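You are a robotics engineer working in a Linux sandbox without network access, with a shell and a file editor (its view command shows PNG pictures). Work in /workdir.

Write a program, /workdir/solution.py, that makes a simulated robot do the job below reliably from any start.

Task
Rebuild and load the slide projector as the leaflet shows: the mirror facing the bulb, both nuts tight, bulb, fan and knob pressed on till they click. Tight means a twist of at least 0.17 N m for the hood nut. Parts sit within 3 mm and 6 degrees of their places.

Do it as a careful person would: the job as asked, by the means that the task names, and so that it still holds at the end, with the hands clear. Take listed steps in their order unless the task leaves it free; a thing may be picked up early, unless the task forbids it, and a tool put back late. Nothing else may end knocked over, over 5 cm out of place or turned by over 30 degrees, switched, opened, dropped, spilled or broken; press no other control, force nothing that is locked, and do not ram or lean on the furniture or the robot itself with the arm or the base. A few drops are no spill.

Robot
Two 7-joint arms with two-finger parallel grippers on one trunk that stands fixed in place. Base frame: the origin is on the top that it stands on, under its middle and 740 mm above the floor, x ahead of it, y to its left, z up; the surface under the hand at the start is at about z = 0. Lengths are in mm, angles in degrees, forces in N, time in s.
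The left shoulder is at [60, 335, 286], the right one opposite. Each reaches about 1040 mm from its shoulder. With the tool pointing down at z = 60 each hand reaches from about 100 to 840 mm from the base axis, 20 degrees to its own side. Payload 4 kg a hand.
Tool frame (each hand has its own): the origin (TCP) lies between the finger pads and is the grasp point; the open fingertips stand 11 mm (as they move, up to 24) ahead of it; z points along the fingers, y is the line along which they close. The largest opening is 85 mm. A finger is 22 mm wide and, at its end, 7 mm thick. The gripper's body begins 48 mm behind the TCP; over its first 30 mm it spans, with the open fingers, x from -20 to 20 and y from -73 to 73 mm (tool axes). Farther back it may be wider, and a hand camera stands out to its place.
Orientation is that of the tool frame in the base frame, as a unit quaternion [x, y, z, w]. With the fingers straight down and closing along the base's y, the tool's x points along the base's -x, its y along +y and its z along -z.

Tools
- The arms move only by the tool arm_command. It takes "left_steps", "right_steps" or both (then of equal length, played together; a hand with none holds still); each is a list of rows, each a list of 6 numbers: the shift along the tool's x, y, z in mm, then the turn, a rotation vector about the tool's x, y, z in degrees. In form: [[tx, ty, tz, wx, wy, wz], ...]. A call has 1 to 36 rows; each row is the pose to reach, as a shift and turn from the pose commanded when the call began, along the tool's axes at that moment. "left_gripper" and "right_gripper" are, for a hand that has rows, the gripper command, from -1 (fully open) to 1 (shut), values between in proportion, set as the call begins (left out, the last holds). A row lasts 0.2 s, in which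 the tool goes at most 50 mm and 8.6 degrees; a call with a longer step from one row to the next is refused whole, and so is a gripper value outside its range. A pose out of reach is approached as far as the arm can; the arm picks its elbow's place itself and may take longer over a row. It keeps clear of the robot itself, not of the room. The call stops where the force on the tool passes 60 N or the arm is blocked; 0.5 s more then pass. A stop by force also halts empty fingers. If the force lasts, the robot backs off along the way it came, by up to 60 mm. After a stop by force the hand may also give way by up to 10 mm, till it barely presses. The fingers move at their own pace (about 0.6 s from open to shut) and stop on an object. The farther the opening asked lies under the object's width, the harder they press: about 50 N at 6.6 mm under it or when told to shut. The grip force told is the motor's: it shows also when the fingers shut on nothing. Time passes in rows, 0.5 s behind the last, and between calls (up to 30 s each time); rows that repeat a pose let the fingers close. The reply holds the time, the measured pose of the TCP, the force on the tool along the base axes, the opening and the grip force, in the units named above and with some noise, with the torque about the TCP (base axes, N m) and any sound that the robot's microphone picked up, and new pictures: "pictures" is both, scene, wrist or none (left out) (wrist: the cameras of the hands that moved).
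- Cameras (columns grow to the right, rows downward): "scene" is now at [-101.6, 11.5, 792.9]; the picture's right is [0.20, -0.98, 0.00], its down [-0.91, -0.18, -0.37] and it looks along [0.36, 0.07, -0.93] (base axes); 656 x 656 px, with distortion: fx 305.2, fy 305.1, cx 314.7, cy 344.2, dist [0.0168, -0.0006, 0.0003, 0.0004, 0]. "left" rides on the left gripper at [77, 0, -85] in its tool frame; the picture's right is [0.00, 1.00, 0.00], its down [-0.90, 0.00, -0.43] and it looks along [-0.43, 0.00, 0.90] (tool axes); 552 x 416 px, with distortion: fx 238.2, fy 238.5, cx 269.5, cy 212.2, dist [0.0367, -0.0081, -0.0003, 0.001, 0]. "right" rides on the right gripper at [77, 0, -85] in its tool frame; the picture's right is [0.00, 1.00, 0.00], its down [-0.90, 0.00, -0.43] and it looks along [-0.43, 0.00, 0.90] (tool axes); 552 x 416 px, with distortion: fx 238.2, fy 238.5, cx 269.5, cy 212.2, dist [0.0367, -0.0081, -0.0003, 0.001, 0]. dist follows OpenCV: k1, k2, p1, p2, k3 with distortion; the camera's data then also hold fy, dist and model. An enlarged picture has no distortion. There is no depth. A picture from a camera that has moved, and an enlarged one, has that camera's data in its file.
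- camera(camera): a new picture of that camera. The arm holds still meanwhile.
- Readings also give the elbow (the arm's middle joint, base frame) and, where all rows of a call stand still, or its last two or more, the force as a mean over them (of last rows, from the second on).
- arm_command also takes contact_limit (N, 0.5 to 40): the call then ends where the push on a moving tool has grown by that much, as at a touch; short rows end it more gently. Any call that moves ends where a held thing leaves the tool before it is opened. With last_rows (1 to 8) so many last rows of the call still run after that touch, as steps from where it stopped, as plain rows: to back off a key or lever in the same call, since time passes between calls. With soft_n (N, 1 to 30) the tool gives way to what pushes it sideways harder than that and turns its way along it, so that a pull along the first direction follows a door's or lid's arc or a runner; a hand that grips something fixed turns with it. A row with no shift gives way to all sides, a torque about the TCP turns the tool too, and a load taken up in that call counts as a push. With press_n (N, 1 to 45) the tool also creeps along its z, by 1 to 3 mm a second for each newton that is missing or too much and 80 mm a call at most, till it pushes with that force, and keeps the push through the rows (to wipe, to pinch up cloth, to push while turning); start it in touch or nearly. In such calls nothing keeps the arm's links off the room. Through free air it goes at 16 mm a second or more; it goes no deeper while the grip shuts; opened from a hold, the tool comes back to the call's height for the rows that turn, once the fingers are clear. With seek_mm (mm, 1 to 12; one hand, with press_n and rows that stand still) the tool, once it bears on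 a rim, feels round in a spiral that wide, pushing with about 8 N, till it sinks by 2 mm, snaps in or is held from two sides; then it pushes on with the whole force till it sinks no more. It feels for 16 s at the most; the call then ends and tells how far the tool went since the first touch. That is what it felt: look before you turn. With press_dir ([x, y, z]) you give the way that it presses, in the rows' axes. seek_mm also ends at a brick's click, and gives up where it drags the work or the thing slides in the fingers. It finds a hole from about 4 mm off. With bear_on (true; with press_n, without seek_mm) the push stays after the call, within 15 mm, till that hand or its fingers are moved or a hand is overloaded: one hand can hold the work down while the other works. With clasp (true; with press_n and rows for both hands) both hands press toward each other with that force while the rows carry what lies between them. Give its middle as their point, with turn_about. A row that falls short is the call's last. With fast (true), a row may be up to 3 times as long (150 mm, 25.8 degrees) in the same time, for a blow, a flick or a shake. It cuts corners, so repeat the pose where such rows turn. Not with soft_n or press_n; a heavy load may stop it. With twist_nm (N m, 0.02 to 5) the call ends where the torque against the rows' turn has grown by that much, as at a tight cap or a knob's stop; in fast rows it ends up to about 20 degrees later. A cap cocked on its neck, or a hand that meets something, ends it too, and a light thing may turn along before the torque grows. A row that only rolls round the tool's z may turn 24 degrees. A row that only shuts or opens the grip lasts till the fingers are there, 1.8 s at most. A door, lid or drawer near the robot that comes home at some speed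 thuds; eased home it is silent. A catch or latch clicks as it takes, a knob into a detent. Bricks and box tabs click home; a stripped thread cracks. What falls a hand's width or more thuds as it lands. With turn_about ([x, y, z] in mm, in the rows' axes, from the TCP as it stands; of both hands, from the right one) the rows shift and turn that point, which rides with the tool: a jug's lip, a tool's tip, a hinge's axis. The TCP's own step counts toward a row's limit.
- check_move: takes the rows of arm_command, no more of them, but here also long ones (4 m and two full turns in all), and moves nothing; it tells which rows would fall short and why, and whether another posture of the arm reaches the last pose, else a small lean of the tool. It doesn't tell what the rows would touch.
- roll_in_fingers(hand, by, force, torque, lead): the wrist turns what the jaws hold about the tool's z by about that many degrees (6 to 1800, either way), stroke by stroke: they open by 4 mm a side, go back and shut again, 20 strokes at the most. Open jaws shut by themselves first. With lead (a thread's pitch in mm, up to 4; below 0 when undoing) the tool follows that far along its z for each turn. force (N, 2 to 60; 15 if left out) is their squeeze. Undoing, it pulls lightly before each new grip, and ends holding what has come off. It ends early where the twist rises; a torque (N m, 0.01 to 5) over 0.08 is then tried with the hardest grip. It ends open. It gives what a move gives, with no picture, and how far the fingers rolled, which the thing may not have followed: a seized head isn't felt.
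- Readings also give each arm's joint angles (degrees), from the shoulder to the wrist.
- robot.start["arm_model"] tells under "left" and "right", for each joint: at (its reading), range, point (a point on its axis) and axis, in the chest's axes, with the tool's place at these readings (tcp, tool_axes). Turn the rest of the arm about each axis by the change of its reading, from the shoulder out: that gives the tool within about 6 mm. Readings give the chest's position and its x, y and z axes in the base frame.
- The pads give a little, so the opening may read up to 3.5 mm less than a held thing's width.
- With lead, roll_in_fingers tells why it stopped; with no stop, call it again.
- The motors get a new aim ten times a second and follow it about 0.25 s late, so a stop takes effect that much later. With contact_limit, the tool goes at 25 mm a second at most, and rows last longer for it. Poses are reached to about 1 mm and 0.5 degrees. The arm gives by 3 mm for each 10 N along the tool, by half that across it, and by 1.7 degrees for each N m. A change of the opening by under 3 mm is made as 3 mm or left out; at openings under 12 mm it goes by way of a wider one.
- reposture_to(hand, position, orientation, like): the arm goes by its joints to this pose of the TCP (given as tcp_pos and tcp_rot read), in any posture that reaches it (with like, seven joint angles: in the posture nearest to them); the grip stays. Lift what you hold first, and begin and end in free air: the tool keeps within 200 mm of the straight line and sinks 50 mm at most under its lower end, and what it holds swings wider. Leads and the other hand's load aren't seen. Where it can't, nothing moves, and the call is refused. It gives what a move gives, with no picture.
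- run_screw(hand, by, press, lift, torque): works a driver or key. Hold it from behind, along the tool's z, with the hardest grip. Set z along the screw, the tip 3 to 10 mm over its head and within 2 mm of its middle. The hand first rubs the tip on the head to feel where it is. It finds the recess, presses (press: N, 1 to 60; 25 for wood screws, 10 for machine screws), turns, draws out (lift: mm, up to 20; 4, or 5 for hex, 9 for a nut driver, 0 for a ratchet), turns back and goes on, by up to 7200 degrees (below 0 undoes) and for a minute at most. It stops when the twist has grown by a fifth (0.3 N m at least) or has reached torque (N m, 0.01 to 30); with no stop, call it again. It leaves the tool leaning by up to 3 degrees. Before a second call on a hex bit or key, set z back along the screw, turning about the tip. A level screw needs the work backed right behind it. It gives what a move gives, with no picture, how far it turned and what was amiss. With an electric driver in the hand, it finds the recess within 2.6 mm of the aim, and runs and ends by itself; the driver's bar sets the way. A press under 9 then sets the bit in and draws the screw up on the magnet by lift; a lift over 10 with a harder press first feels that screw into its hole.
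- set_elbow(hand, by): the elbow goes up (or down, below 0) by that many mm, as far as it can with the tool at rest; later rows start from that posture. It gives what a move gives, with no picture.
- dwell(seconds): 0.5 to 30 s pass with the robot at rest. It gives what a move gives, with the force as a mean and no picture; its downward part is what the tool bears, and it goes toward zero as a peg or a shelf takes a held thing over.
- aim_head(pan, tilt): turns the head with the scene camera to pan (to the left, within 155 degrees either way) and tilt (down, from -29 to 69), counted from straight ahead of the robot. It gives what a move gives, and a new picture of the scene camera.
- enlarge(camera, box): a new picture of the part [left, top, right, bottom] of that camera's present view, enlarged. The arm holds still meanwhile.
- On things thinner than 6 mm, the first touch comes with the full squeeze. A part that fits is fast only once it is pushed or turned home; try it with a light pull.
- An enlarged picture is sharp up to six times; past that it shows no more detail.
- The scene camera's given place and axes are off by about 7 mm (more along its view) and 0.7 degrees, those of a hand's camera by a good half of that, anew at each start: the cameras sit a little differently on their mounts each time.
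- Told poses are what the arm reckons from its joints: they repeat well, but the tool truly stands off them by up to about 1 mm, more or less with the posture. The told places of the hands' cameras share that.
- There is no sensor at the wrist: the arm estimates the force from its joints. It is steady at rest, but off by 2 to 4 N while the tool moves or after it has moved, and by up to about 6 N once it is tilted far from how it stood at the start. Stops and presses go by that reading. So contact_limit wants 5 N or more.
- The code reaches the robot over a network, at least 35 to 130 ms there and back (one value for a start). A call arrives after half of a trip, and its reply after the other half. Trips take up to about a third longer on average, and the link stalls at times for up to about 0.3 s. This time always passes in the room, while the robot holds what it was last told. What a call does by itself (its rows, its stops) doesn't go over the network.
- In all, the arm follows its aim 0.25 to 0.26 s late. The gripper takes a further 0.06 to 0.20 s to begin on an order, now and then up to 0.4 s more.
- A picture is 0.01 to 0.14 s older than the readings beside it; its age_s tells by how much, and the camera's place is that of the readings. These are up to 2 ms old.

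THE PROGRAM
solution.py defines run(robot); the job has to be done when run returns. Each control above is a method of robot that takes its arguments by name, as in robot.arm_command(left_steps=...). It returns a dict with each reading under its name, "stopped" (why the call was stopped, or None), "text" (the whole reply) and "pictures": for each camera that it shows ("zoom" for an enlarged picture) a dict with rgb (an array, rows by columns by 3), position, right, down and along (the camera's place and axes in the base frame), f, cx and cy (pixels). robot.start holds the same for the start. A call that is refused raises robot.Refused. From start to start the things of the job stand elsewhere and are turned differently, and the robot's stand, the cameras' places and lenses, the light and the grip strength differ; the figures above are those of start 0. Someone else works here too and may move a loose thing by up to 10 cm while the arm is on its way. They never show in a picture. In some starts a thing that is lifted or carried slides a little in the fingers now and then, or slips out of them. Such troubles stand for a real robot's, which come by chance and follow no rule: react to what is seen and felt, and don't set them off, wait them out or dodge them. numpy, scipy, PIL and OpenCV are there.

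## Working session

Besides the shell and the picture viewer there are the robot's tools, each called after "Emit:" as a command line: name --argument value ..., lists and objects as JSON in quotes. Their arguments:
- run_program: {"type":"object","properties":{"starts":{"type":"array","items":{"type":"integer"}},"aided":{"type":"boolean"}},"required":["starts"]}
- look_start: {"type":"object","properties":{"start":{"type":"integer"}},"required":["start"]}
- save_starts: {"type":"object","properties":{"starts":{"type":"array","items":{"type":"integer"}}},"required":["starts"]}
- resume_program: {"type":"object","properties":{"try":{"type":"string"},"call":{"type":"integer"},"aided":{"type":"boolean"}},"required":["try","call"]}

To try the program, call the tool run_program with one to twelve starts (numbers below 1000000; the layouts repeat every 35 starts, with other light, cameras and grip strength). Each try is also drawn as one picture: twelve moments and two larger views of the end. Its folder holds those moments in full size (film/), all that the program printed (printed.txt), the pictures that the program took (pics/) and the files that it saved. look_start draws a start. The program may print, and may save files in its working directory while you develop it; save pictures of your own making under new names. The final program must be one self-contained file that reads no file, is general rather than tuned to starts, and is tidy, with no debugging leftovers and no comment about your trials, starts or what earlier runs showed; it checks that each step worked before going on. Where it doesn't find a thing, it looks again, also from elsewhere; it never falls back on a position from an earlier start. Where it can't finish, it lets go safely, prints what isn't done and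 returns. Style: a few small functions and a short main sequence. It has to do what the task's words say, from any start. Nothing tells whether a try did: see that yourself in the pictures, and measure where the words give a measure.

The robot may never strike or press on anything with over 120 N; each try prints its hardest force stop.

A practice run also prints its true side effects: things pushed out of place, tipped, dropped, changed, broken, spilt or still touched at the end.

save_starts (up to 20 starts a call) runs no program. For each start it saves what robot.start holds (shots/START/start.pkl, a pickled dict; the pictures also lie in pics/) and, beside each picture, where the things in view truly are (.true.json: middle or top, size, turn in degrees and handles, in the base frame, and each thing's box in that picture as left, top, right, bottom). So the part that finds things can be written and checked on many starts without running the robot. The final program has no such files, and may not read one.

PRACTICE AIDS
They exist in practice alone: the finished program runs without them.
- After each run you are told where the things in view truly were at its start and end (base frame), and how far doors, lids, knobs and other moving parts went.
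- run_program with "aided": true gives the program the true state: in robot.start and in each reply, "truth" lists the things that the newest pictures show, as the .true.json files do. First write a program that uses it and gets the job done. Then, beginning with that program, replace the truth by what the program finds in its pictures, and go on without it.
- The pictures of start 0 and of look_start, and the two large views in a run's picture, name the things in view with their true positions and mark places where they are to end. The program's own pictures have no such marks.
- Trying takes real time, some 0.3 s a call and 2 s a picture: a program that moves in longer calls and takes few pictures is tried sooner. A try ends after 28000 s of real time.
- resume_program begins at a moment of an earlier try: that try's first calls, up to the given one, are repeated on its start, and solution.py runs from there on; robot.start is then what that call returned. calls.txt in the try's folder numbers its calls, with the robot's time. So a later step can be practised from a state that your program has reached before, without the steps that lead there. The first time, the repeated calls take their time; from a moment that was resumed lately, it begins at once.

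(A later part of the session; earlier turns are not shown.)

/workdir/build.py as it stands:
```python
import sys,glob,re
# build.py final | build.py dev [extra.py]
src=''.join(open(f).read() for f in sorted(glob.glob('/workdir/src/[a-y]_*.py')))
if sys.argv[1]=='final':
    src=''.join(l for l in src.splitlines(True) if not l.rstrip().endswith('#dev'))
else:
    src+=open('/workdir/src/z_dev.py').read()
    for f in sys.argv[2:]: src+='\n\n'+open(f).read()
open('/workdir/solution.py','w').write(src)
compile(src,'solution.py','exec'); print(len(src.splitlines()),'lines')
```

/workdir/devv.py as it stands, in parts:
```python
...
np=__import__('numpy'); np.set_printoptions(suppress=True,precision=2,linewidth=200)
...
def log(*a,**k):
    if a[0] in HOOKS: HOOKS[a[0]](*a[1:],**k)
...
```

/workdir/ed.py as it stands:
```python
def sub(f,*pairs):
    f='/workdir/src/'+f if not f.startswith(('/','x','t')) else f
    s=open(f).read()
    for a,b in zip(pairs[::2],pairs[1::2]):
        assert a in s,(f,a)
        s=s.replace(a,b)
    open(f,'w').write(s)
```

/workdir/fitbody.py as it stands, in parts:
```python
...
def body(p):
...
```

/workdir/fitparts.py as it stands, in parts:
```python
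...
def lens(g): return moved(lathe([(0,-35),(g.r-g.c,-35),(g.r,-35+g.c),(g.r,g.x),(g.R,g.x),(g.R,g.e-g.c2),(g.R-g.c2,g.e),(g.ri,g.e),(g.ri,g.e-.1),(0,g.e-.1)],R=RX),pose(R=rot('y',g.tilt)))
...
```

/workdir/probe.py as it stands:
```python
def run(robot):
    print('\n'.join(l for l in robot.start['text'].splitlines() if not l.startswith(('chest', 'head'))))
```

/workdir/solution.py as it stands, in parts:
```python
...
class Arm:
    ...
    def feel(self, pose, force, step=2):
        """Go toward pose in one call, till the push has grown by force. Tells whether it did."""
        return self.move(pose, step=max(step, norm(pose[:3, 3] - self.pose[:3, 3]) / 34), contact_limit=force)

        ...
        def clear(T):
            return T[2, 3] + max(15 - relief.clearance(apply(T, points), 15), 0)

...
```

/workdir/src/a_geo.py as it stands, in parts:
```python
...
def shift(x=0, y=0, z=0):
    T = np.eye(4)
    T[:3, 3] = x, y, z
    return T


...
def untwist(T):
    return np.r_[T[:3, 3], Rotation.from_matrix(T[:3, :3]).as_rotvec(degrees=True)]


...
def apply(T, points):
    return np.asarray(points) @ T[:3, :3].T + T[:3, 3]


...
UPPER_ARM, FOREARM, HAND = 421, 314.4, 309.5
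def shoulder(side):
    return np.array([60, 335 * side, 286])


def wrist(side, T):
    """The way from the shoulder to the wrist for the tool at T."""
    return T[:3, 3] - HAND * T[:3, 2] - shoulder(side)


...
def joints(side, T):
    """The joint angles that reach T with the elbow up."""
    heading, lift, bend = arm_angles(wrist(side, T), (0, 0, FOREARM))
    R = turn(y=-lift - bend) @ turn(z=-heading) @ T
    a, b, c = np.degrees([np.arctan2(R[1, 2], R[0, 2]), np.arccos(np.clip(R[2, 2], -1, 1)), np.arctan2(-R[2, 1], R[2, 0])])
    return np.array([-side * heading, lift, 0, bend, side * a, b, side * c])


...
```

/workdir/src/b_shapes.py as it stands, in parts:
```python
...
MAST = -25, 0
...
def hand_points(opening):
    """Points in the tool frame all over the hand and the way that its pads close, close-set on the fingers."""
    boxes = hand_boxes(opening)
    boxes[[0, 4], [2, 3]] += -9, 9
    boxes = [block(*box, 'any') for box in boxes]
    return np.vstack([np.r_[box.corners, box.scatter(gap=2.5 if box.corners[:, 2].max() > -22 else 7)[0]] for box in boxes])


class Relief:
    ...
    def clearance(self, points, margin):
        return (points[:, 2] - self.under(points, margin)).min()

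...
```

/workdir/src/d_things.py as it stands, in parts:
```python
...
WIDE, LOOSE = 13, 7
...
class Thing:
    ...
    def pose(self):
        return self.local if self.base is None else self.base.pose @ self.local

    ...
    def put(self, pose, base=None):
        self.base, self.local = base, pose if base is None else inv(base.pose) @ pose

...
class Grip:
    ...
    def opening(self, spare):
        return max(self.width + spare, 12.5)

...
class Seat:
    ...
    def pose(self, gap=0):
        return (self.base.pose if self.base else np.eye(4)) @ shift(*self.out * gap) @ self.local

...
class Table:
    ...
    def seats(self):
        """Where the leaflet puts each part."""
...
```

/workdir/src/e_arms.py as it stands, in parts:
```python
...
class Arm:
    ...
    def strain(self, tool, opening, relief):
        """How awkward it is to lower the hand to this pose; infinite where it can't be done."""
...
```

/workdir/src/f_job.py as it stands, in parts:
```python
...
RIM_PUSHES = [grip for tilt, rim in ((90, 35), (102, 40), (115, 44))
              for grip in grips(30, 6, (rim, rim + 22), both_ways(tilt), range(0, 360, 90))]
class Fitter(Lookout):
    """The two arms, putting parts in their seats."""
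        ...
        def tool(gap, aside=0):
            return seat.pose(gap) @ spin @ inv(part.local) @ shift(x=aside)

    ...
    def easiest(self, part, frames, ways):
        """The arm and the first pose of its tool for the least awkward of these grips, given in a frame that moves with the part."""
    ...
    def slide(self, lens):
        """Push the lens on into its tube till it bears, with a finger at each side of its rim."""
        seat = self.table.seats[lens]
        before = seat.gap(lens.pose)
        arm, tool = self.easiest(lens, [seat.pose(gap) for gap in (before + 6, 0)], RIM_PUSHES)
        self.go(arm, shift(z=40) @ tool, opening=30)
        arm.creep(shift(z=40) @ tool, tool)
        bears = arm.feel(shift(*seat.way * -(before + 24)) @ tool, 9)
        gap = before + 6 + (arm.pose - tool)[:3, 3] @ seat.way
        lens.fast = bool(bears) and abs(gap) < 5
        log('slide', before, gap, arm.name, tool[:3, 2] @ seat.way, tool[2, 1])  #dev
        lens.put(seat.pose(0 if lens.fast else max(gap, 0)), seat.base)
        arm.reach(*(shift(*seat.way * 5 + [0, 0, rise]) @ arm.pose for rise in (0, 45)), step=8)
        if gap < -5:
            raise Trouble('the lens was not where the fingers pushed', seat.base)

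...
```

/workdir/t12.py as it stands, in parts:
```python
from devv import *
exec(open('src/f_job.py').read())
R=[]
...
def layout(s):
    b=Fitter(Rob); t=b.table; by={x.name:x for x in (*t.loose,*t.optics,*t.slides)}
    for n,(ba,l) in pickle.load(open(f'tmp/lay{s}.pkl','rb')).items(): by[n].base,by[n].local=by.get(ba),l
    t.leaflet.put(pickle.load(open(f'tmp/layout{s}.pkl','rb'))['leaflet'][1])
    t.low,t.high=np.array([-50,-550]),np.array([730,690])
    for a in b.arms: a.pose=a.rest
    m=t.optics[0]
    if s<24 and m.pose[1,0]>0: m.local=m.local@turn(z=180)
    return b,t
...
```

Emit:
resume_program --try "052_start298" --call 153

```text
start 298: the program ran to its end; ended at 419 s after 0 calls; force stops 1, the hardest at 60 N; side effects: sp mirror is still touched; picture: runs/057_start298/film.png
truly, at the start (base frame, mm): projector body middle [256.0, -225.0, 58.0], turned -78.0 degrees; red-framed mirror middle [286.0, 84.0, 29.0], turned -78.0 degrees; condenser lens middle [271.0, 155.0, 29.0], turned -78.0 degrees; green heat filter middle [278.0, 119.0, 29.0], turned -78.0 degrees; condenser lens middle [293.0, 49.0, 29.0], turned -78.0 degrees; lamp hood middle [595.0, 134.0, 40.0], turned 53.0 degrees; projection lens middle [471.0, -592.0, 23.0], turned -14.0 degrees; slide magazine middle [316.0, -528.0, 13.0], turned -97.0 degrees; white photo slide middle [176.0, -567.0, 31.0], turned -123.0 degrees; blue photo slide middle [228.0, -487.0, 31.0], turned -123.0 degrees; yellow photo slide middle [141.0, -621.0, 31.0], turned -123.0 degrees; green photo slide middle [211.0, -513.0, 31.0], turned -123.0 degrees; red photo slide middle [159.0, -594.0, 31.0], turned -123.0 degrees; orange photo slide middle [193.0, -540.0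, 31.0], turned -123.0 degrees; projector bulb middle [439.0, -43.0, 9.0], turned 87.0 degrees; orange fan middle [132.0, -15.0, 16.0], turned 85.0 degrees
truly, at the end (base frame, mm): projector body middle [256.0, -225.0, 58.0], turned -78.0 degrees; red-framed mirror middle [279.0, -142.0, 63.0], turned -78.0 degrees; condenser lens middle [271.0, 155.0, 29.0], turned -79.0 degrees; green heat filter middle [278.0, 119.0, 29.0], turned -79.0 degrees; condenser lens middle [292.0, 49.0, 29.0], turned -79.0 degrees; lamp hood middle [595.0, 134.0, 40.0], turned 53.0 degrees; projection lens middle [471.0, -592.0, 23.0], turned -14.0 degrees; slide magazine middle [316.0, -528.0, 13.0], turned -97.0 degrees; white photo slide middle [176.0, -567.0, 31.0], turned -123.0 degrees; blue photo slide middle [228.0, -487.0, 31.0], turned -123.0 degrees; yellow photo slide middle [141.0, -621.0, 31.0], turned -123.0 degrees; green photo slide middle [211.0, -513.0, 31.0], turned -123.0 degrees; red photo slide middle [159.0, -594.0, 31.0], turned -123.0 degrees; orange photo slide middle [193.0, -540.0, 31.0], turned -123.0 degrees; projector bulb middle [285.0, -169.0, 63.0], turned 24.0 degrees; orange fan middle [271.0, -104.0, 60.0], turned 57.0 degrees
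t: 419.2
left_tcp_pos: [278.6, -141.3, 92.8]
left_tcp_rot: [0.775, -0.631, 0.005, 0.004]
left_force: [0.6, 0.3, -1.3]
left_moment: [0.05, -0.08, -0.19]
left_opening: 45.9
left_finger_force: 40.8
left_joint angles: [52.4, 43.0, -20.9, 88.6, 18.1, 51.1, -1.1]
left_elbow: [239.0, 107.0, 595.1]
right_tcp_pos: [301.6, -600.1, 399.4]
right_tcp_rot: [0.914, -0.407, 0.0, 0.003]
right_force: [-0.2, 1.2, 0.6]
right_moment: [0.02, 0.14, 0.01]
right_opening: 0.0
right_finger_force: 29.4
right_joint angles: [-30.7, 6.2, 20.2, 83.1, -1.8, 90.8, 2.7]
right_elbow: [98.0, -359.0, 704.2]
left joints allow a turn about the tool's z of: [210.0, -230.0]
stops so far: 1, the hardest at 60 N
stopped in row 18 (left hand): the force on the tool changed by as much as was asked; the commanded pose now lies on the row's line, as far along as the tool got
```

```bash
cd /workdir && cp solution_051.py solution.py
```

```text
(no output)
```

```bash
cd /workdir && cp probe.py solution.py
```

```text
(no output)
```

Emit:
resume_program --try "052_start298" --call 137

```text
start 298: the program ran to its end; ended at 378 s after 0 calls; force stops 1, the hardest at 60 N; side effects: sp lamp is still touched; picture: runs/058_start298/film.png
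truly, at the start (base frame, mm): projector body middle [256.0, -225.0, 58.0], turned -78.0 degrees; red-framed mirror middle [286.0, 84.0, 29.0], turned -78.0 degrees; condenser lens middle [271.0, 155.0, 29.0], turned -78.0 degrees; green heat filter middle [278.0, 119.0, 29.0], turned -78.0 degrees; condenser lens middle [293.0, 49.0, 29.0], turned -78.0 degrees; lamp hood middle [595.0, 134.0, 40.0], turned 53.0 degrees; projection lens middle [471.0, -592.0, 23.0], turned -14.0 degrees; slide magazine middle [316.0, -528.0, 13.0], turned -97.0 degrees; white photo slide middle [176.0, -567.0, 31.0], turned -123.0 degrees; blue photo slide middle [228.0, -487.0, 31.0], turned -123.0 degrees; yellow photo slide middle [141.0, -621.0, 31.0], turned -123.0 degrees; green photo slide middle [211.0, -513.0, 31.0], turned -123.0 degrees; red photo slide middle [159.0, -594.0, 31.0], turned -123.0 degrees; orange photo slide middle [193.0, -540.0, 31.0], turned -123.0 degrees; projector bulb middle [439.0, -43.0, 9.0], turned 87.0 degrees; orange fan middle [132.0, -15.0, 16.0], turned 85.0 degrees
truly, at the end (base frame, mm): projector body middle [256.0, -225.0, 58.0], turned -78.0 degrees; red-framed mirror middle [286.0, 84.0, 29.0], turned -78.0 degrees; condenser lens middle [271.0, 155.0, 29.0], turned -78.0 degrees; green heat filter middle [278.0, 119.0, 29.0], turned -78.0 degrees; condenser lens middle [293.0, 49.0, 29.0], turned -78.0 degrees; lamp hood middle [595.0, 134.0, 40.0], turned 53.0 degrees; projection lens middle [471.0, -592.0, 23.0], turned -14.0 degrees; slide magazine middle [316.0, -528.0, 13.0], turned -97.0 degrees; blue photo slide middle [228.0, -487.0, 31.0], turned -123.0 degrees; yellow photo slide middle [141.0, -621.0, 31.0],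 turned -123.0 degrees; projector bulb middle [285.0, -169.0, 63.0], turned 24.0 degrees; orange fan middle [271.0, -104.0, 60.0], turned 57.0 degrees; hood nut middle [419.0, -334.0, 7.0], turned 100.0 degrees; small bulb block middle [355.0, -20.0, 7.0], turned -90.0 degrees; lens rack middle [282.0, 102.0, 10.0], turned -78.0 degrees; leaflet middle [619.0, -250.0, 133.0], turned -90.0 degrees
t: 377.5
left_tcp_pos: [299.1, 598.8, 401.5]
left_tcp_rot: [0.914, 0.407, -0.001, 0.0]
left_force: [1.3, -0.6, 0.8]
left_moment: [0.1, 0.06, -0.04]
left_opening: 85.2
left_finger_force: 0.0
left_joint angles: [-29.5, 6.0, 21.8, 83.1, -2.1, 91.4, 3.1]
left_elbow: [98.0, 358.0, 704.1]
right_tcp_pos: [286.8, -166.3, 109.8]
right_tcp_rot: [0.934, 0.356, 0.003, 0.0]
right_force: [-0.7, -0.7, 4.0]
right_moment: [0.17, -0.05, 0.0]
right_opening: 0.0
right_finger_force: 31.2
right_joint angles: [18.1, 17.9, -21.4, 132.5, 12.7, 31.1, -7.7]
right_elbow: [182.0, -296.0, 687.2]
right joints allow a turn about the tool's z of: [280.0, -260.0]
heard: snap
stops so far: 1, the hardest at 60 N
stopped in row 8 (right hand): the force on the tool passed its limit at 60 N (the readings are from after the stop); the commanded pose is now the measured one
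```

```bash
cd /workdir && cp solution_051.py solution.py
```

```text
(no output)
```

```bash
cd /workdir && sed -n 60,72p src/d_things.py && grep -n -E "^(MAST|HAND|LEANS|UPPER_ARM)" src/*.py; cat > t81.py <<'EOF'
from t12 import *
def why(arm, tool, opening, relief):
    if abs(tool[2, 1]) > .6 or tool[2, 2] > -.35: return 'orient'
    own, hand = shoulder(arm.side)[:2], np.linspace(*apply(tool, [[0, 0, -HAND], [0, 0, -90]])[:, :2], 10)
    links, camera = np.r_[np.linspace(own, hand[0], 30), hand], apply(tool, [[45, 0, -100]])[:, :2]
    rooms = np.round([norm(links - MAST, axis=1).min() - 85, norm(hand - own, axis=1).min() - 120, norm(np.r_[links, links - 100 * tool[:2, 2], camera] - own * [1, -1], axis=1).min() - 125],1)
    points = apply(tool, hand_points(int(opening)))
    raised = shift(z=max(60, 30 - relief.clearance(points, 19))) @ tool
    spans = np.round([norm(wrist(arm.side, T)) for T in (tool, raised)])
    swivel, bend, roll = np.transpose([joints(arm.side, T)[4:] for T in (tool, raised)])
    bent = (np.sin(np.radians(bend)) * np.cos(np.radians(swivel))).min()
    return f'rooms{rooms} clear{[round(relief.clearance(points, m),1) for m in relief.MARGINS]} span{spans} bent{bent:.2f} bend{bend.max():.0f} roll{roll.round()}'
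b,t=layout(28)
for part,seat in t.seats.items():
    part.put(seat.pose(),seat.base)
    if part is t.lens: break
relief=t.relief([t.lens])
print(untwist(t.body.pose).round(1))
for arm in b.arms:
    for i,g in enumerate(RIM_PUSHES):
        T=seat.pose(22)@g.tool
        if T[2,2]<-.35 and abs(T[2,1])<.6:
            print(arm.name,i,T[:3,2].round(2),[round(float(arm.strain(seat.pose(x)@g.tool,g.opening(WIDE),relief)),1) for x in (0,18,20,22,24,26,28)])
            print('      ',why(arm,seat.pose(24)@g.tool,g.opening(WIDE),relief))
EOF
python3 t81.py
```

```text
            raise Trouble('it slipped out of the fingers')


def grips(width, across, heights, tilts=LEANS, yaws=(0,), rolls=(0,), cost=0, centre=(0, 0, 0)):
    """Grips whose fingertips reach as deep as they can within across of an axis through centre and between two heights."""
    found = []
    for tilt, yaw, roll in itertools.product(tilts, yaws, rolls):
        way = down(0, tilt)[[0, 2], 2].round(3)
        x, z = np.sign(way) * ([across, np.ptp(heights) / 2] - 11 * abs(way[::-1])) + [0, np.mean(heights)]
        tips = shift(*centre) @ turn(x=roll) @ turn(z=yaw) @ shift(x, 0, z) @ down(0, tilt)
        found.append(Grip(tips @ shift(z=-fingertip(width)), width, cost))
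    return found

src/a_geo.py:67:UPPER_ARM, FOREARM, HAND = 421, 314.4, 309.5
src/b_shapes.py:161:MAST = -25, 0
src/d_things.py:11:LEANS = 0, 12, -12, 25, -25, 40, -40
[244.   81.5   0.2  -0.    0.  166.1]
left 2 [ 0. -0. -1.] [2.1, inf, inf, inf, inf, inf, inf]
       rooms[ 41.  131.5 293.8] clear[np.float64(-22.5), np.float64(-22.5), np.float64(-22.5), np.float64(-31.5), np.float64(-31.5)] span[273. 302.] bent0.37 bend38 roll[106. 106.]
left 4 [ 0. -0. -1.] [1.1, inf, inf, inf, inf, inf, inf]
       rooms[ 41.  131.5 286.2] clear[np.float64(-22.5), np.float64(-22.5), np.float64(-22.5), np.float64(-31.5), np.float64(-31.5)] span[273. 302.] bent0.37 bend38 roll[-74. -74.]
left 10 [-0.2   0.05 -0.98] [3.8, inf, inf, inf, inf, inf, inf]
       rooms[ 52.2 137.2 283.6] clear[np.float64(-18.3), np.float64(-18.3), np.float64(-18.3), np.float64(-28.1), np.float64(-30.1)] span[294. 320.] bent0.47 bend44 roll[138. 130.]
left 12 [-0.2   0.05 -0.98] [0.7, inf, inf, inf, inf, inf, inf]
       rooms[ 52.2 137.2 283.6] clear[np.float64(-17.7), np.float64(-17.7), np.float64(-18.5), np.float64(-26.5), np.float64(-29.6)] span[294. 320.] bent0.47 bend44 roll[-42. -50.]
left 18 [-0.41  0.1  -0.91] [5.8, 7.3, 7.3, 9.8, inf, inf, inf]
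       rooms[ 65.7 144.5 283.5] clear[np.float64(-13.9), np.float64(-13.9), np.float64(-13.9), np.float64(-22.9), np.float64(-28.5)] span[324. 344.] bent0.59 bend54 roll[155. 147.]
left 20 [-0.41  0.1  -0.91] [1.4, 2.9, 2.9, 5.4, inf, inf, inf]
       rooms[ 65.7 144.5 283.5] clear[np.float64(-13.9), np.float64(-13.9), np.float64(-14.7), np.float64(-23.1), np.float64(-27.4)] span[324. 344.] bent0.59 bend54 roll[-25. -33.]
right 2 [ 0. -0. -1.] [3.2, inf, inf, inf, inf, inf, inf]
       rooms[  7.3 298.8 117.9] clear[np.float64(-22.5), np.float64(-22.5), np.float64(-22.5), np.float64(-31.5), np.float64(-31.5)] span[432. 451.] bent0.61 bend48 roll[77. 77.]
right 4 [ 0. -0. -1.] [3.3, inf, inf, inf, inf, inf, inf]
       rooms[  7.3 298.8 126.5] clear[np.float64(-22.5), np.float64(-22.5), np.float64(-22.5), np.float64(-31.5), np.float64(-31.5)] span[432. 451.] bent0.61 bend48 roll[-103. -103.]
right 10 [-0.2   0.05 -0.98] [1.4, inf, inf, inf, inf, inf, inf]
       rooms[ 52.2 289.5 121. ] clear[np.float64(-18.3), np.float64(-18.3), np.float64(-18.3), np.float64(-28.1), np.float64(-30.1)] span[422. 440.] bent0.56 bend47 roll[102.  98.]
right 12 [-0.2   0.05 -0.98] [0.8, inf, inf, inf, inf, inf, inf]
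       rooms[ 52.2 289.5 132.2] clear[np.float64(-17.7), np.float64(-17.7), np.float64(-18.5), np.float64(-26.5), np.float64(-29.6)] span[422. 440.] bent0.56 bend47 roll[-78. -82.]
right 18 [-0.41  0.1  -0.91] [3.9, 5.3, 5.3, 7.8, inf, inf, inf]
       rooms[ 65.7 288.6 126.9] clear[np.float64(-13.9), np.float64(-13.9), np.float64(-13.9), np.float64(-22.9), np.float64(-28.5)] span[418. 434.] bent0.52 bend50 roll[127. 119.]
right 20 [-0.41  0.1  -0.91] [1.6, 3.1, 3.1, 5.6, inf, inf, inf]
       rooms[ 65.7 288.6 139.5] clear[np.float64(-13.9), np.float64(-13.9), np.float64(-14.7), np.float64(-23.1), np.float64(-27.4)] span[418. 434.] bent0.52 bend50 roll[-53. -61.]
```

```bash
cd /workdir && python3 - <<'EOF'
from ed import sub
sub('f_job.py', """        before = seat.gap(lens.pose)
        arm, tool = self.easiest(lens, [seat.pose(gap) for gap in (before + 6, 0)], RIM_PUSHES)
""", """        start = seat.gap(lens.pose) + 6
        try:
            arm, tool = self.easiest(lens, [seat.pose(start), seat.pose()], RIM_PUSHES)
        except Trouble:  # with little room in front of the lens, the fingers come down closer to it
            start -= 3
            arm, tool = self.easiest(lens, [seat.pose(start), seat.pose()], RIM_PUSHES)
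""", """        bears = arm.feel(shift(*seat.way * -(before + 24)) @ tool, 9)
        gap = before + 6 + (arm.pose - tool)[:3, 3] @ seat.way
""", """        bears = arm.feel(shift(*seat.way * -(start + 18)) @ tool, 9)
        gap = start + (arm.pose - tool)[:3, 3] @ seat.way
""", "log('slide', before, gap,", "log('slide', start, gap,")
EOF
python3 build.py final && diff solution_051.py solution.py; cat > t82.py <<'EOF'
from t12 import *
import os
class Go(Exception): pass
def go(self, arm, goal, **k): raise Go(arm.name, round(goal[2,2],2))
Fitter.go = go
for s in range(35):
    if not os.path.exists(f'tmp/lay{s}.pkl'): continue
    b,t=layout(s)
    for part,seat in t.seats.items():
        part.put(seat.pose(),seat.base)
        if part is t.lens: break
    out=[]
    for gap in (16,18,19.5,22):
        t.lens.put(seat.pose(gap),seat.base); b.misses.clear()
        try: b.slide(t.lens)
        except Go as g: out.append(f'{g.args[0][0]}{g.args[1]}')
        except Trouble: out.append('NONE')
    print(s,*out,end=' | ')
EOF
python3 t82.py; echo; python3 -m pyflakes solution.py 2>&1 | head -3; awk 'length>140' solution.py | wc -l
```

```text
1596 lines
1474,1475c1474,1479
<         before = seat.gap(lens.pose)
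<         arm, tool = self.easiest(lens, [seat.pose(gap) for gap in (before + 6, 0)], RIM_PUSHES)
---
>         start = seat.gap(lens.pose) + 6
>         try:
>             arm, tool = self.easiest(lens, [seat.pose(start), seat.pose()], RIM_PUSHES)
>         except Trouble:  # with little room in front of the lens, the fingers come down closer to it
>             start -= 3
>             arm, tool = self.easiest(lens, [seat.pose(start), seat.pose()], RIM_PUSHES)
1478,1479c1482,1483
<         bears = arm.feel(shift(*seat.way * -(before + 24)) @ tool, 9)
<         gap = before + 6 + (arm.pose - tool)[:3, 3] @ seat.way
---
>         bears = arm.feel(shift(*seat.way * -(start + 18)) @ tool, 9)
>         gap = start + (arm.pose - tool)[:3, 3] @ seat.way
0 r-1.0 r-1.0 r-1.0 r-1.0 | 1 l-1.0 l-1.0 l-1.0 l-1.0 | 2 l-1.0 l-1.0 l-1.0 l-1.0 | 3 r-1.0 r-1.0 r-1.0 r-1.0 | 4 l-1.0 l-1.0 l-1.0 l-1.0 | 5 l-0.98 l-0.91 l-0.98 l-0.98 | 6 l-1.0 l-1.0 l-1.0 l-1.0 | 7 r-1.0 r-1.0 r-1.0 r-1.0 | 8 l-1.0 l-1.0 l-1.0 l-1.0 | 9 l-1.0 l-1.0 l-1.0 l-1.0 | 10 l-1.0 l-1.0 l-1.0 l-1.0 | 11 l-1.0 l-1.0 l-1.0 l-1.0 | 12 r-1.0 r-1.0 r-1.0 r-1.0 | 13 l-1.0 l-1.0 l-1.0 l-1.0 | 14 l-1.0 l-1.0 l-1.0 l-1.0 | 15 l-1.0 l-1.0 l-1.0 l-1.0 | 16 l-0.98 l-0.98 l-0.98 l-0.98 | 17 r-1.0 r-1.0 r-1.0 r-1.0 | 18 r-1.0 r-1.0 r-1.0 r-1.0 | 19 l-1.0 l-1.0 l-1.0 l-1.0 | 20 r-1.0 r-1.0 r-1.0 r-1.0 | 21 r-1.0 r-1.0 r-1.0 r-1.0 | 22 r-1.0 r-1.0 r-1.0 r-1.0 | 23 l-1.0 l-1.0 l-1.0 l-1.0 | 24 l-1.0 l-1.0 l-1.0 l-1.0 | 25 l-1.0 l-1.0 l-1.0 l-1.0 | 26 l-0.98 l-0.98 l-0.98 l-0.98 | 27 l-1.0 l-1.0 l-1.0 l-1.0 | 28 l-0.91 l-0.91 l-0.91 NONE | 29 r-1.0 r-1.0 r-1.0 r-1.0 | 
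python3.13: No module named pyflakes
0
```

```bash
cd /workdir && cp solution.py solution_059.py
```

```text
(no output)
```

Emit:
run_program --starts '[378,413,352,359,365,371]'

```text
start 378: the program ran to its end; ended at 1957 s after 591 calls; force stops 0; side effects: none; picture: runs/059_start378/film.png
truly, at the start (base frame, mm): projector body middle [245.0, 81.0, 58.0], turned 166.0 degrees; red-framed mirror middle [307.0, 408.0, 29.0], turned -91.0 degrees; condenser lens middle [308.0, 480.0, 29.0], turned -91.0 degrees; green heat filter middle [307.0, 444.0, 29.0], turned -91.0 degrees; condenser lens middle [306.0, 372.0, 29.0], turned -91.0 degrees; lamp hood middle [511.0, 422.0, 40.0], turned 79.0 degrees; projection lens middle [593.0, -250.0, 23.0], turned 82.0 degrees; slide magazine middle [60.0, -178.0, 13.0], turned 60.0 degrees; white photo slide middle [283.0, -280.0, 31.0], turned -110.0 degrees; blue photo slide middle [316.0, -190.0, 31.0], turned -110.0 degrees; yellow photo slide middle [261.0, -340.0, 31.0], turned -110.0 degrees; green photo slide middle [305.0, -220.0, 31.0], turned -110.0 degrees; red photo slide middle [272.0, -310.0, 31.0], turned -110.0 degrees; orange photo slide middle [294.0, -250.0, 31.0], turned -110.0 degrees; projector bulb middle [238.0, 259.0, 9.0], turned 75.0 degrees; orange fan middle [145.0, 267.0, 16.0], turned -109.0 degrees
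truly, at the end (base frame, mm): projector body middle [248.0, 78.0, 58.0], turned 167.0 degrees; red-framed mirror middle [313.0, 22.0, 63.0], turned 167.0 degrees; condenser lens middle [211.0, 45.0, 63.0], turned 167.0 degrees; green heat filter middle [235.0, 40.0, 63.0], turned 167.0 degrees; condenser lens middle [258.0, 35.0, 63.0], turned 167.0 degrees; lamp hood middle [290.0, 28.0, 80.0], turned 167.0 degrees; projection lens middle [140.0, 62.0, 64.0], turned 167.0 degrees; slide magazine middle [295.0, 125.0, 53.0], turned -13.0 degrees; white photo slide middle [339.0, 115.0, 69.0], turned -13.0 degrees; blue photo slide middle [322.0, 119.0, 69.0], turned -13.0 degrees; yellow photo slide middle [304.0, 123.0, 69.0], turned -13.0 degrees; green photo slide middle [287.0, 127.0, 69.0], turned -13.0 degrees; red photo slide middle [269.0, 131.0, 69.0], turned -13.0 degrees; orange photo slide middle [252.0, 135.0, 69.0], turned -13.0 degrees; projector bulb middle [286.0, 29.0, 63.0], turned 59.0 degrees; focus knob middle [162.0, 154.0, 53.0], turned 176.0 degrees
magazine: the body is not where it was

start 413: the program ran to its end; ended at 1901 s after 601 calls; force stops 0; side effects: none; picture: runs/059_start413/film.png
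truly, at the start (base frame, mm): projector body middle [245.0, 81.0, 58.0], turned 166.0 degrees; red-framed mirror middle [307.0, 408.0, 29.0], turned -91.0 degrees; condenser lens middle [308.0, 480.0, 29.0], turned -91.0 degrees; green heat filter middle [307.0, 444.0, 29.0], turned -91.0 degrees; condenser lens middle [306.0, 372.0, 29.0], turned -91.0 degrees; lamp hood middle [511.0, 422.0, 40.0], turned 79.0 degrees; projection lens middle [593.0, -249.0, 23.0], turned 82.0 degrees; slide magazine middle [60.0, -178.0, 13.0], turned 60.0 degrees; white photo slide middle [283.0, -280.0, 31.0], turned -110.0 degrees; blue photo slide middle [316.0, -190.0, 31.0], turned -110.0 degrees; yellow photo slide middle [261.0, -340.0, 31.0], turned -110.0 degrees; green photo slide middle [305.0, -220.0, 31.0], turned -110.0 degrees; red photo slide middle [272.0, -310.0, 31.0], turned -110.0 degrees; orange photo slide middle [294.0, -250.0, 31.0], turned -110.0 degrees; projector bulb middle [238.0, 259.0, 9.0], turned 75.0 degrees; orange fan middle [145.0, 267.0, 16.0], turned -109.0 degrees
truly, at the end (base frame, mm): projector body middle [245.0, 81.0, 58.0], turned 166.0 degrees; condenser lens middle [208.0, 48.0, 63.0], turned 166.0 degrees; lamp hood middle [286.0, 30.0, 80.0], turned 166.0 degrees; projection lens middle [135.0, 67.0, 64.0], turned 166.0 degrees; slide magazine middle [293.0, 127.0, 53.0], turned 166.0 degrees; white photo slide middle [337.0, 116.0, 69.0], turned -14.0 degrees; blue photo slide middle [320.0, 120.0, 69.0], turned -14.0 degrees; yellow photo slide middle [302.0, 125.0, 69.0], turned -14.0 degrees; green photo slide middle [285.0, 129.0, 69.0], turned -14.0 degrees; red photo slide middle [267.0, 134.0, 69.0], turned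 -14.0 degrees; orange photo slide middle [250.0, 138.0, 69.0], turned -14.0 degrees; focus knob middle [161.0, 158.0, 53.0], turned -178.0 degrees; hood nut middle [357.0, -24.0, 109.0], turned -111.0 degrees; hood nut middle [229.0, 82.0, 109.0], turned 72.0 degrees; lens rack middle [307.0, 426.0, 10.0], turned -91.0 degrees
bulb: the bulb is not in the fingers
front condenser: the front condenser does not go home

start 352: the program ran to its end; ended at 1770 s after 526 calls; force stops 0; side effects: none; picture: runs/059_start352/film.png
truly, at the start (base frame, mm): projector body middle [348.0, -25.0, 58.0], turned -95.0 degrees; red-framed mirror middle [160.0, 214.0, 29.0], turned -80.0 degrees; condenser lens middle [148.0, 285.0, 29.0], turned -80.0 degrees; green heat filter middle [154.0, 250.0, 29.0], turned -80.0 degrees; condenser lens middle [166.0, 179.0, 29.0], turned -80.0 degrees; lamp hood middle [452.0, 368.0, 40.0], turned -10.0 degrees; projection lens middle [541.0, -359.0, 23.0], turned -89.0 degrees; slide magazine middle [109.0, -71.0, 13.0], turned -105.0 degrees; white photo slide middle [287.0, -325.0, 31.0], turned -90.0 degrees; blue photo slide middle [288.0, -229.0, 31.0], turned -90.0 degrees; yellow photo slide middle [286.0, -389.0, 31.0], turned -90.0 degrees; green photo slide middle [288.0, -261.0, 31.0], turned -90.0 degrees; red photo slide middle [287.0, -357.0, 31.0], turned -90.0 degrees; orange photo slide middle [287.0, -293.0, 31.0], turned -90.0 degrees; projector bulb middle [460.0, 172.0, 9.0], turned -176.0 degrees; orange fan middle [143.0, 64.0, 16.0], turned 69.0 degrees
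truly, at the end (base frame, mm): projector body middle [348.0, -25.0, 58.0], turned -95.0 degrees; condenser lens middle [386.0, -56.0, 63.0], turned -95.0 degrees; lamp hood middle [392.0, 23.0, 80.0], turned -95.0 degrees; projection lens middle [379.0, -132.0, 64.0], turned -95.0 degrees; slide magazine middle [295.0, 14.0, 53.0], turned -95.0 degrees; white photo slide middle [299.0, 59.0, 69.0], turned -95.0 degrees; blue photo slide middle [298.0, 40.0, 69.0], turned -95.0 degrees; yellow photo slide middle [296.0, 23.0, 69.0], turned 86.0 degrees; green photo slide middle [295.0, 4.0, 69.0], turned -95.0 degrees; red photo slide middle [293.0, -13.0, 69.0], turned -94.0 degrees; orange photo slide middle [292.0, -32.0, 69.0], turned -94.0 degrees; projector bulb middle [392.0, 19.0, 63.0], turned -11.0 degrees; focus knob middle [285.0, -120.0, 53.0], turned 59.0 degrees; hood nut middle [350.0, -41.0, 109.0], turned -153.0 degrees; hood nut middle [433.0, 102.0, 109.0], turned -13.0 degrees

start 359: the program ran to its end; ended at 2358 s after 736 calls; force stops 0; side effects: none; picture: runs/059_start359/film.png
truly, at the start (base frame, mm): projector body middle [320.0, 90.0, 58.0], turned -179.0 degrees; red-framed mirror middle [272.0, 307.0, 29.0], turned -79.0 degrees; condenser lens middle [258.0, 378.0, 29.0], turned -79.0 degrees; green heat filter middle [265.0, 343.0, 29.0], turned -79.0 degrees; condenser lens middle [278.0, 272.0, 29.0], turned -79.0 degrees; lamp hood middle [586.0, 400.0, 40.0], turned 115.0 degrees; projection lens middle [307.0, -362.0, 23.0], turned 166.0 degrees; slide magazine middle [392.0, -267.0, 13.0], turned 89.0 degrees; white photo slide middle [285.0, -183.0, 31.0], turned -88.0 degrees; blue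 photo slide middle [281.0, -87.0, 31.0], turned -88.0 degrees; yellow photo slide middle [287.0, -247.0, 31.0], turned -88.0 degrees; green photo slide middle [282.0, -119.0, 31.0], turned -88.0 degrees; red photo slide middle [286.0, -215.0, 31.0], turned -88.0 degrees; orange photo slide middle [283.0, -151.0, 31.0], turned -88.0 degrees; projector bulb middle [333.0, 458.0, 9.0], turned 130.0 degrees; orange fan middle [149.0, 332.0, 16.0], turned 62.0 degrees
truly, at the end (base frame, mm): projector body middle [320.0, 89.0, 58.0], turned -179.0 degrees; red-framed mirror middle [397.0, 52.0, 63.0], turned -178.0 degrees; condenser lens middle [341.0, 50.0, 63.0], turned -179.0 degrees; green heat filter middle [317.0, 49.0, 63.0], turned -179.0 degrees; condenser lens middle [293.0, 49.0, 63.0], turned -178.0 degrees; lamp hood middle [373.0, 51.0, 80.0], turned -179.0 degrees; projection lens middle [220.0, 47.0, 64.0], turned -179.0 degrees; slide magazine middle [355.0, 146.0, 53.0], turned -179.0 degrees; white photo slide middle [400.0, 148.0, 69.0], turned 1.0 degrees; blue photo slide middle [382.0, 147.0, 69.0], turned 1.0 degrees; yellow photo slide middle [364.0, 147.0, 69.0], turned 1.0 degrees; green photo slide middle [346.0, 147.0, 69.0], turned 1.0 degrees; red photo slide middle [328.0, 146.0, 69.0], turned 1.0 degrees; orange photo slide middle [310.0, 146.0, 69.0], turned 1.0 degrees; projector bulb middle [369.0, 51.0, 63.0], turned 57.0 degrees; focus knob middle [219.0, 142.0, 53.0], turned 7.0 degrees
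bulb: it does not show in the fingers
front condenser: the front condenser does not go in
lens: the body is not where it was
magazine: the body is not where it was
magazine: the body is not where it was
magazine: it slipped out of the fingers

start 365: the program ran to its end; ended at 1560 s after 500 calls; force stops 0; side effects: none; picture: runs/059_start365/film.png
truly, at the start (base frame, mm): projector body middle [267.0, 29.0, 58.0], turned -4.0 degrees; red-framed mirror middle [168.0, 237.0, 29.0], turned -108.0 degrees; condenser lens middle [190.0, 306.0, 29.0], turned -108.0 degrees; green heat filter middle [179.0, 272.0, 29.0], turned -108.0 degrees; condenser lens middle [157.0, 203.0, 29.0], turned -108.0 degrees; lamp hood middle [555.0, 420.0, 40.0], turned -140.0 degrees; projection lens middle [557.0, -232.0, 23.0], turned 29.0 degrees; slide magazine middle [343.0, -150.0, 13.0], turned 85.0 degrees; white photo slide middle [253.0, -252.0, 31.0], turned -83.0 degrees; blue photo slide middle [241.0, -157.0, 31.0], turned -83.0 degrees; yellow photo slide middle [261.0, -316.0, 31.0], turned -83.0 degrees; green photo slide middle [245.0, -189.0, 31.0], turned -83.0 degrees; red photo slide middle [257.0, -284.0, 31.0], turned -83.0 degrees; orange photo slide middle [249.0, -221.0, 31.0], turned -83.0 degrees; projector bulb middle [329.0, 218.0, 9.0], turned -127.0 degrees; orange fan middle [260.0, 435.0, 16.0], turned 147.0 degrees
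truly, at the end (base frame, mm): projector body middle [267.0, 29.0, 58.0], turned -3.0 degrees; condenser lens middle [297.0, 67.0, 63.0], turned 177.0 degrees; lamp hood middle [218.0, 72.0, 80.0], turned -4.0 degrees; projection lens middle [374.0, 62.0, 64.0], turned -3.0 degrees; slide magazine middle [229.0, -26.0, 53.0], turned 177.0 degrees; white photo slide middle [184.0, -23.0, 69.0], turned -4.0 degrees; blue photo slide middle [202.0, -24.0, 69.0], turned -4.0 degrees; yellow photo slide middle [220.0, -25.0, 69.0], turned -4.0 degrees; green photo slide middle [238.0, -26.0, 69.0], turned -4.0 degrees; red photo slide middle [256.0, -27.0, 69.0], turned -4.0 degrees; orange photo slide middle [274.0, -29.0, 69.0], turned -3.0 degrees; projector bulb middle [221.0, 72.0, 63.0], turned 69.0 degrees; focus knob middle [363.0, -32.0, 53.0], turned 70.0 degrees; hood nut middle [283.0, 31.0, 109.0], turned 36.0 degrees; hood nut middle [137.0, 111.0, 109.0], turned 119.0 degrees

start 371: the program ran to its end; ended at 1803 s after 554 calls; force stops 0; side effects: none; picture: runs/059_start371/film.png
truly, at the start (base frame, mm): projector body middle [277.0, -42.0, 58.0], turned 32.0 degrees; red-framed mirror middle [172.0, 194.0, 29.0], turned -88.0 degrees; condenser lens middle [169.0, 266.0, 29.0], turned -88.0 degrees; green heat filter middle [171.0, 230.0, 29.0], turned -88.0 degrees; condenser lens middle [173.0, 159.0, 29.0], turned -88.0 degrees; lamp hood middle [516.0, 314.0, 40.0], turned 120.0 degrees; projection lens middle [603.0, -362.0, 23.0], turned 169.0 degrees; slide magazine middle [373.0, -348.0, 13.0], turned 98.0 degrees; white photo slide middle [264.0, -371.0, 31.0], turned -91.0 degrees; blue photo slide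 middle [266.0, -275.0, 31.0], turned -91.0 degrees; yellow photo slide middle [262.0, -435.0, 31.0], turned -91.0 degrees; green photo slide middle [265.0, -307.0, 31.0], turned -91.0 degrees; red photo slide middle [263.0, -403.0, 31.0], turned -91.0 degrees; orange photo slide middle [264.0, -339.0, 31.0], turned -91.0 degrees; projector bulb middle [198.0, 328.0, 9.0], turned 112.0 degrees; orange fan middle [179.0, 394.0, 16.0], turned 159.0 degrees
truly, at the end (base frame, mm): projector body middle [278.0, -43.0, 58.0], turned 32.0 degrees; lamp hood middle [213.0, -37.0, 80.0], turned 31.0 degrees; projection lens middle [344.0, 45.0, 64.0], turned 32.0 degrees; slide magazine middle [277.0, -109.0, 53.0], turned -149.0 degrees; white photo slide middle [239.0, -133.0, 69.0], turned -149.0 degrees; blue photo slide middle [254.0, -124.0, 69.0], turned -149.0 degrees; yellow photo slide middle [269.0, -114.0, 69.0], turned 31.0 degrees; green photo slide middle [285.0, -105.0, 69.0], turned -149.0 degrees; red photo slide middle [300.0, -96.0, 69.0], turned 31.0 degrees; orange photo slide middle [315.0, -86.0, 69.0], turned -149.0 degrees; focus knob middle [392.0, -37.0, 53.0], turned -8.0 degrees; hood nut middle [290.0, -32.0, 109.0], turned 178.0 degrees; hood nut middle [125.0, -50.0, 109.0], turned 77.0 degrees
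rear condenser: the rear condenser does not show in its place
```

```bash
cd /workdir && python3 endsheet.py 059_start378 059_start413 059_start352 059_start359 059_start365 059_start371; cat sheet.py; cat endsheet.py
```

```text
import sys,glob,os,cv2,numpy as np,json
run=sys.argv[1]; a,b=int(sys.argv[2]),int(sys.argv[3]); cols=int(sys.argv[4]) if len(sys.argv)>4 else 4
fs=sorted([f for f in glob.glob(f'runs/{run}/pics/*_zoom.png') if a<=int(os.path.basename(f).split('_')[0])<=b],key=lambda f:int(os.path.basename(f).split('_')[0]))
ims=[]
for f in fs:
    im=cv2.resize(cv2.imread(f),(400,301)); j=json.load(open(f[:-3]+'json'))
    cv2.putText(im,os.path.basename(f).split('_')[0]+' '+str([round(x) for x in j['position']]),(4,16),0,.5,(0,255,255),1); ims.append(im)
ims+=[0*ims[0]]*(-len(ims)%cols)
cv2.imwrite('tmp/m.jpg',np.vstack([np.hstack(ims[i:i+cols]) for i in range(0,len(ims),cols)])); print(len(fs))
import sys,glob,os,cv2,numpy as np,json,re
rows=[]
for run in sys.argv[1:]:
    fs=sorted(glob.glob(f'runs/{run}/pics/*_zoom.png'),key=lambda f:int(os.path.basename(f).split('_')[0]))
    # last picture with much orange fan + green filter before the hood: choose by the greyest run
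    def grey(f):
        im=cv2.imread(f); h=cv2.cvtColor(im,cv2.COLOR_BGR2HSV); c=h[h.shape[0]//3:,h.shape[1]//3:2*h.shape[1]//3]
        return c
    calls=[l.split() for l in open(f'runs/{run}/calls.txt')]
    first_roll=[i for i,l in enumerate(calls) if l[-1]=='roll_in_fingers'][0]
    n_before=sum(1 for l in calls[:first_roll] if l[-1]=='enlarge')
    zs=fs[:n_before]
    # walk back to the last three wide views
    sel=[]
    for f in zs[::-1]:
        j=json.load(open(f[:-3]+'json')); im=cv2.imread(f); h=cv2.cvtColor(im,cv2.COLOR_BGR2HSV)
        g=((h[...,0]>45)&(h[...,0]<85)&(h[...,1]>90)&(h[...,2]>40)).mean(); o=((h[...,0]>4)&(h[...,0]<14)&(h[...,1]>190)).mean()
        r=(((h[...,0]<4)|(h[...,0]>174))&(h[...,1]>130)).mean()
        if g>.001 and o>.001 and r>.001: sel.append(f)
        if len(sel)==2: break
    sel=sel[::-1]+[fs[-6],fs[-5],fs[-2]]
    ims=[]
    for f in sel:
        im=cv2.resize(cv2.imread(f),(400,301)); cv2.putText(im,run[-8:]+' '+os.path.basename(f).split('_')[0],(4,16),0,.5,(0,255,255),1); ims.append(im)
    ims+=[0*ims[0]]*(5-len(ims)); rows.append(np.hstack(ims))
cv2.imwrite('tmp/m.jpg',np.vstack(rows))
```

View /workdir/tmp/m.jpg

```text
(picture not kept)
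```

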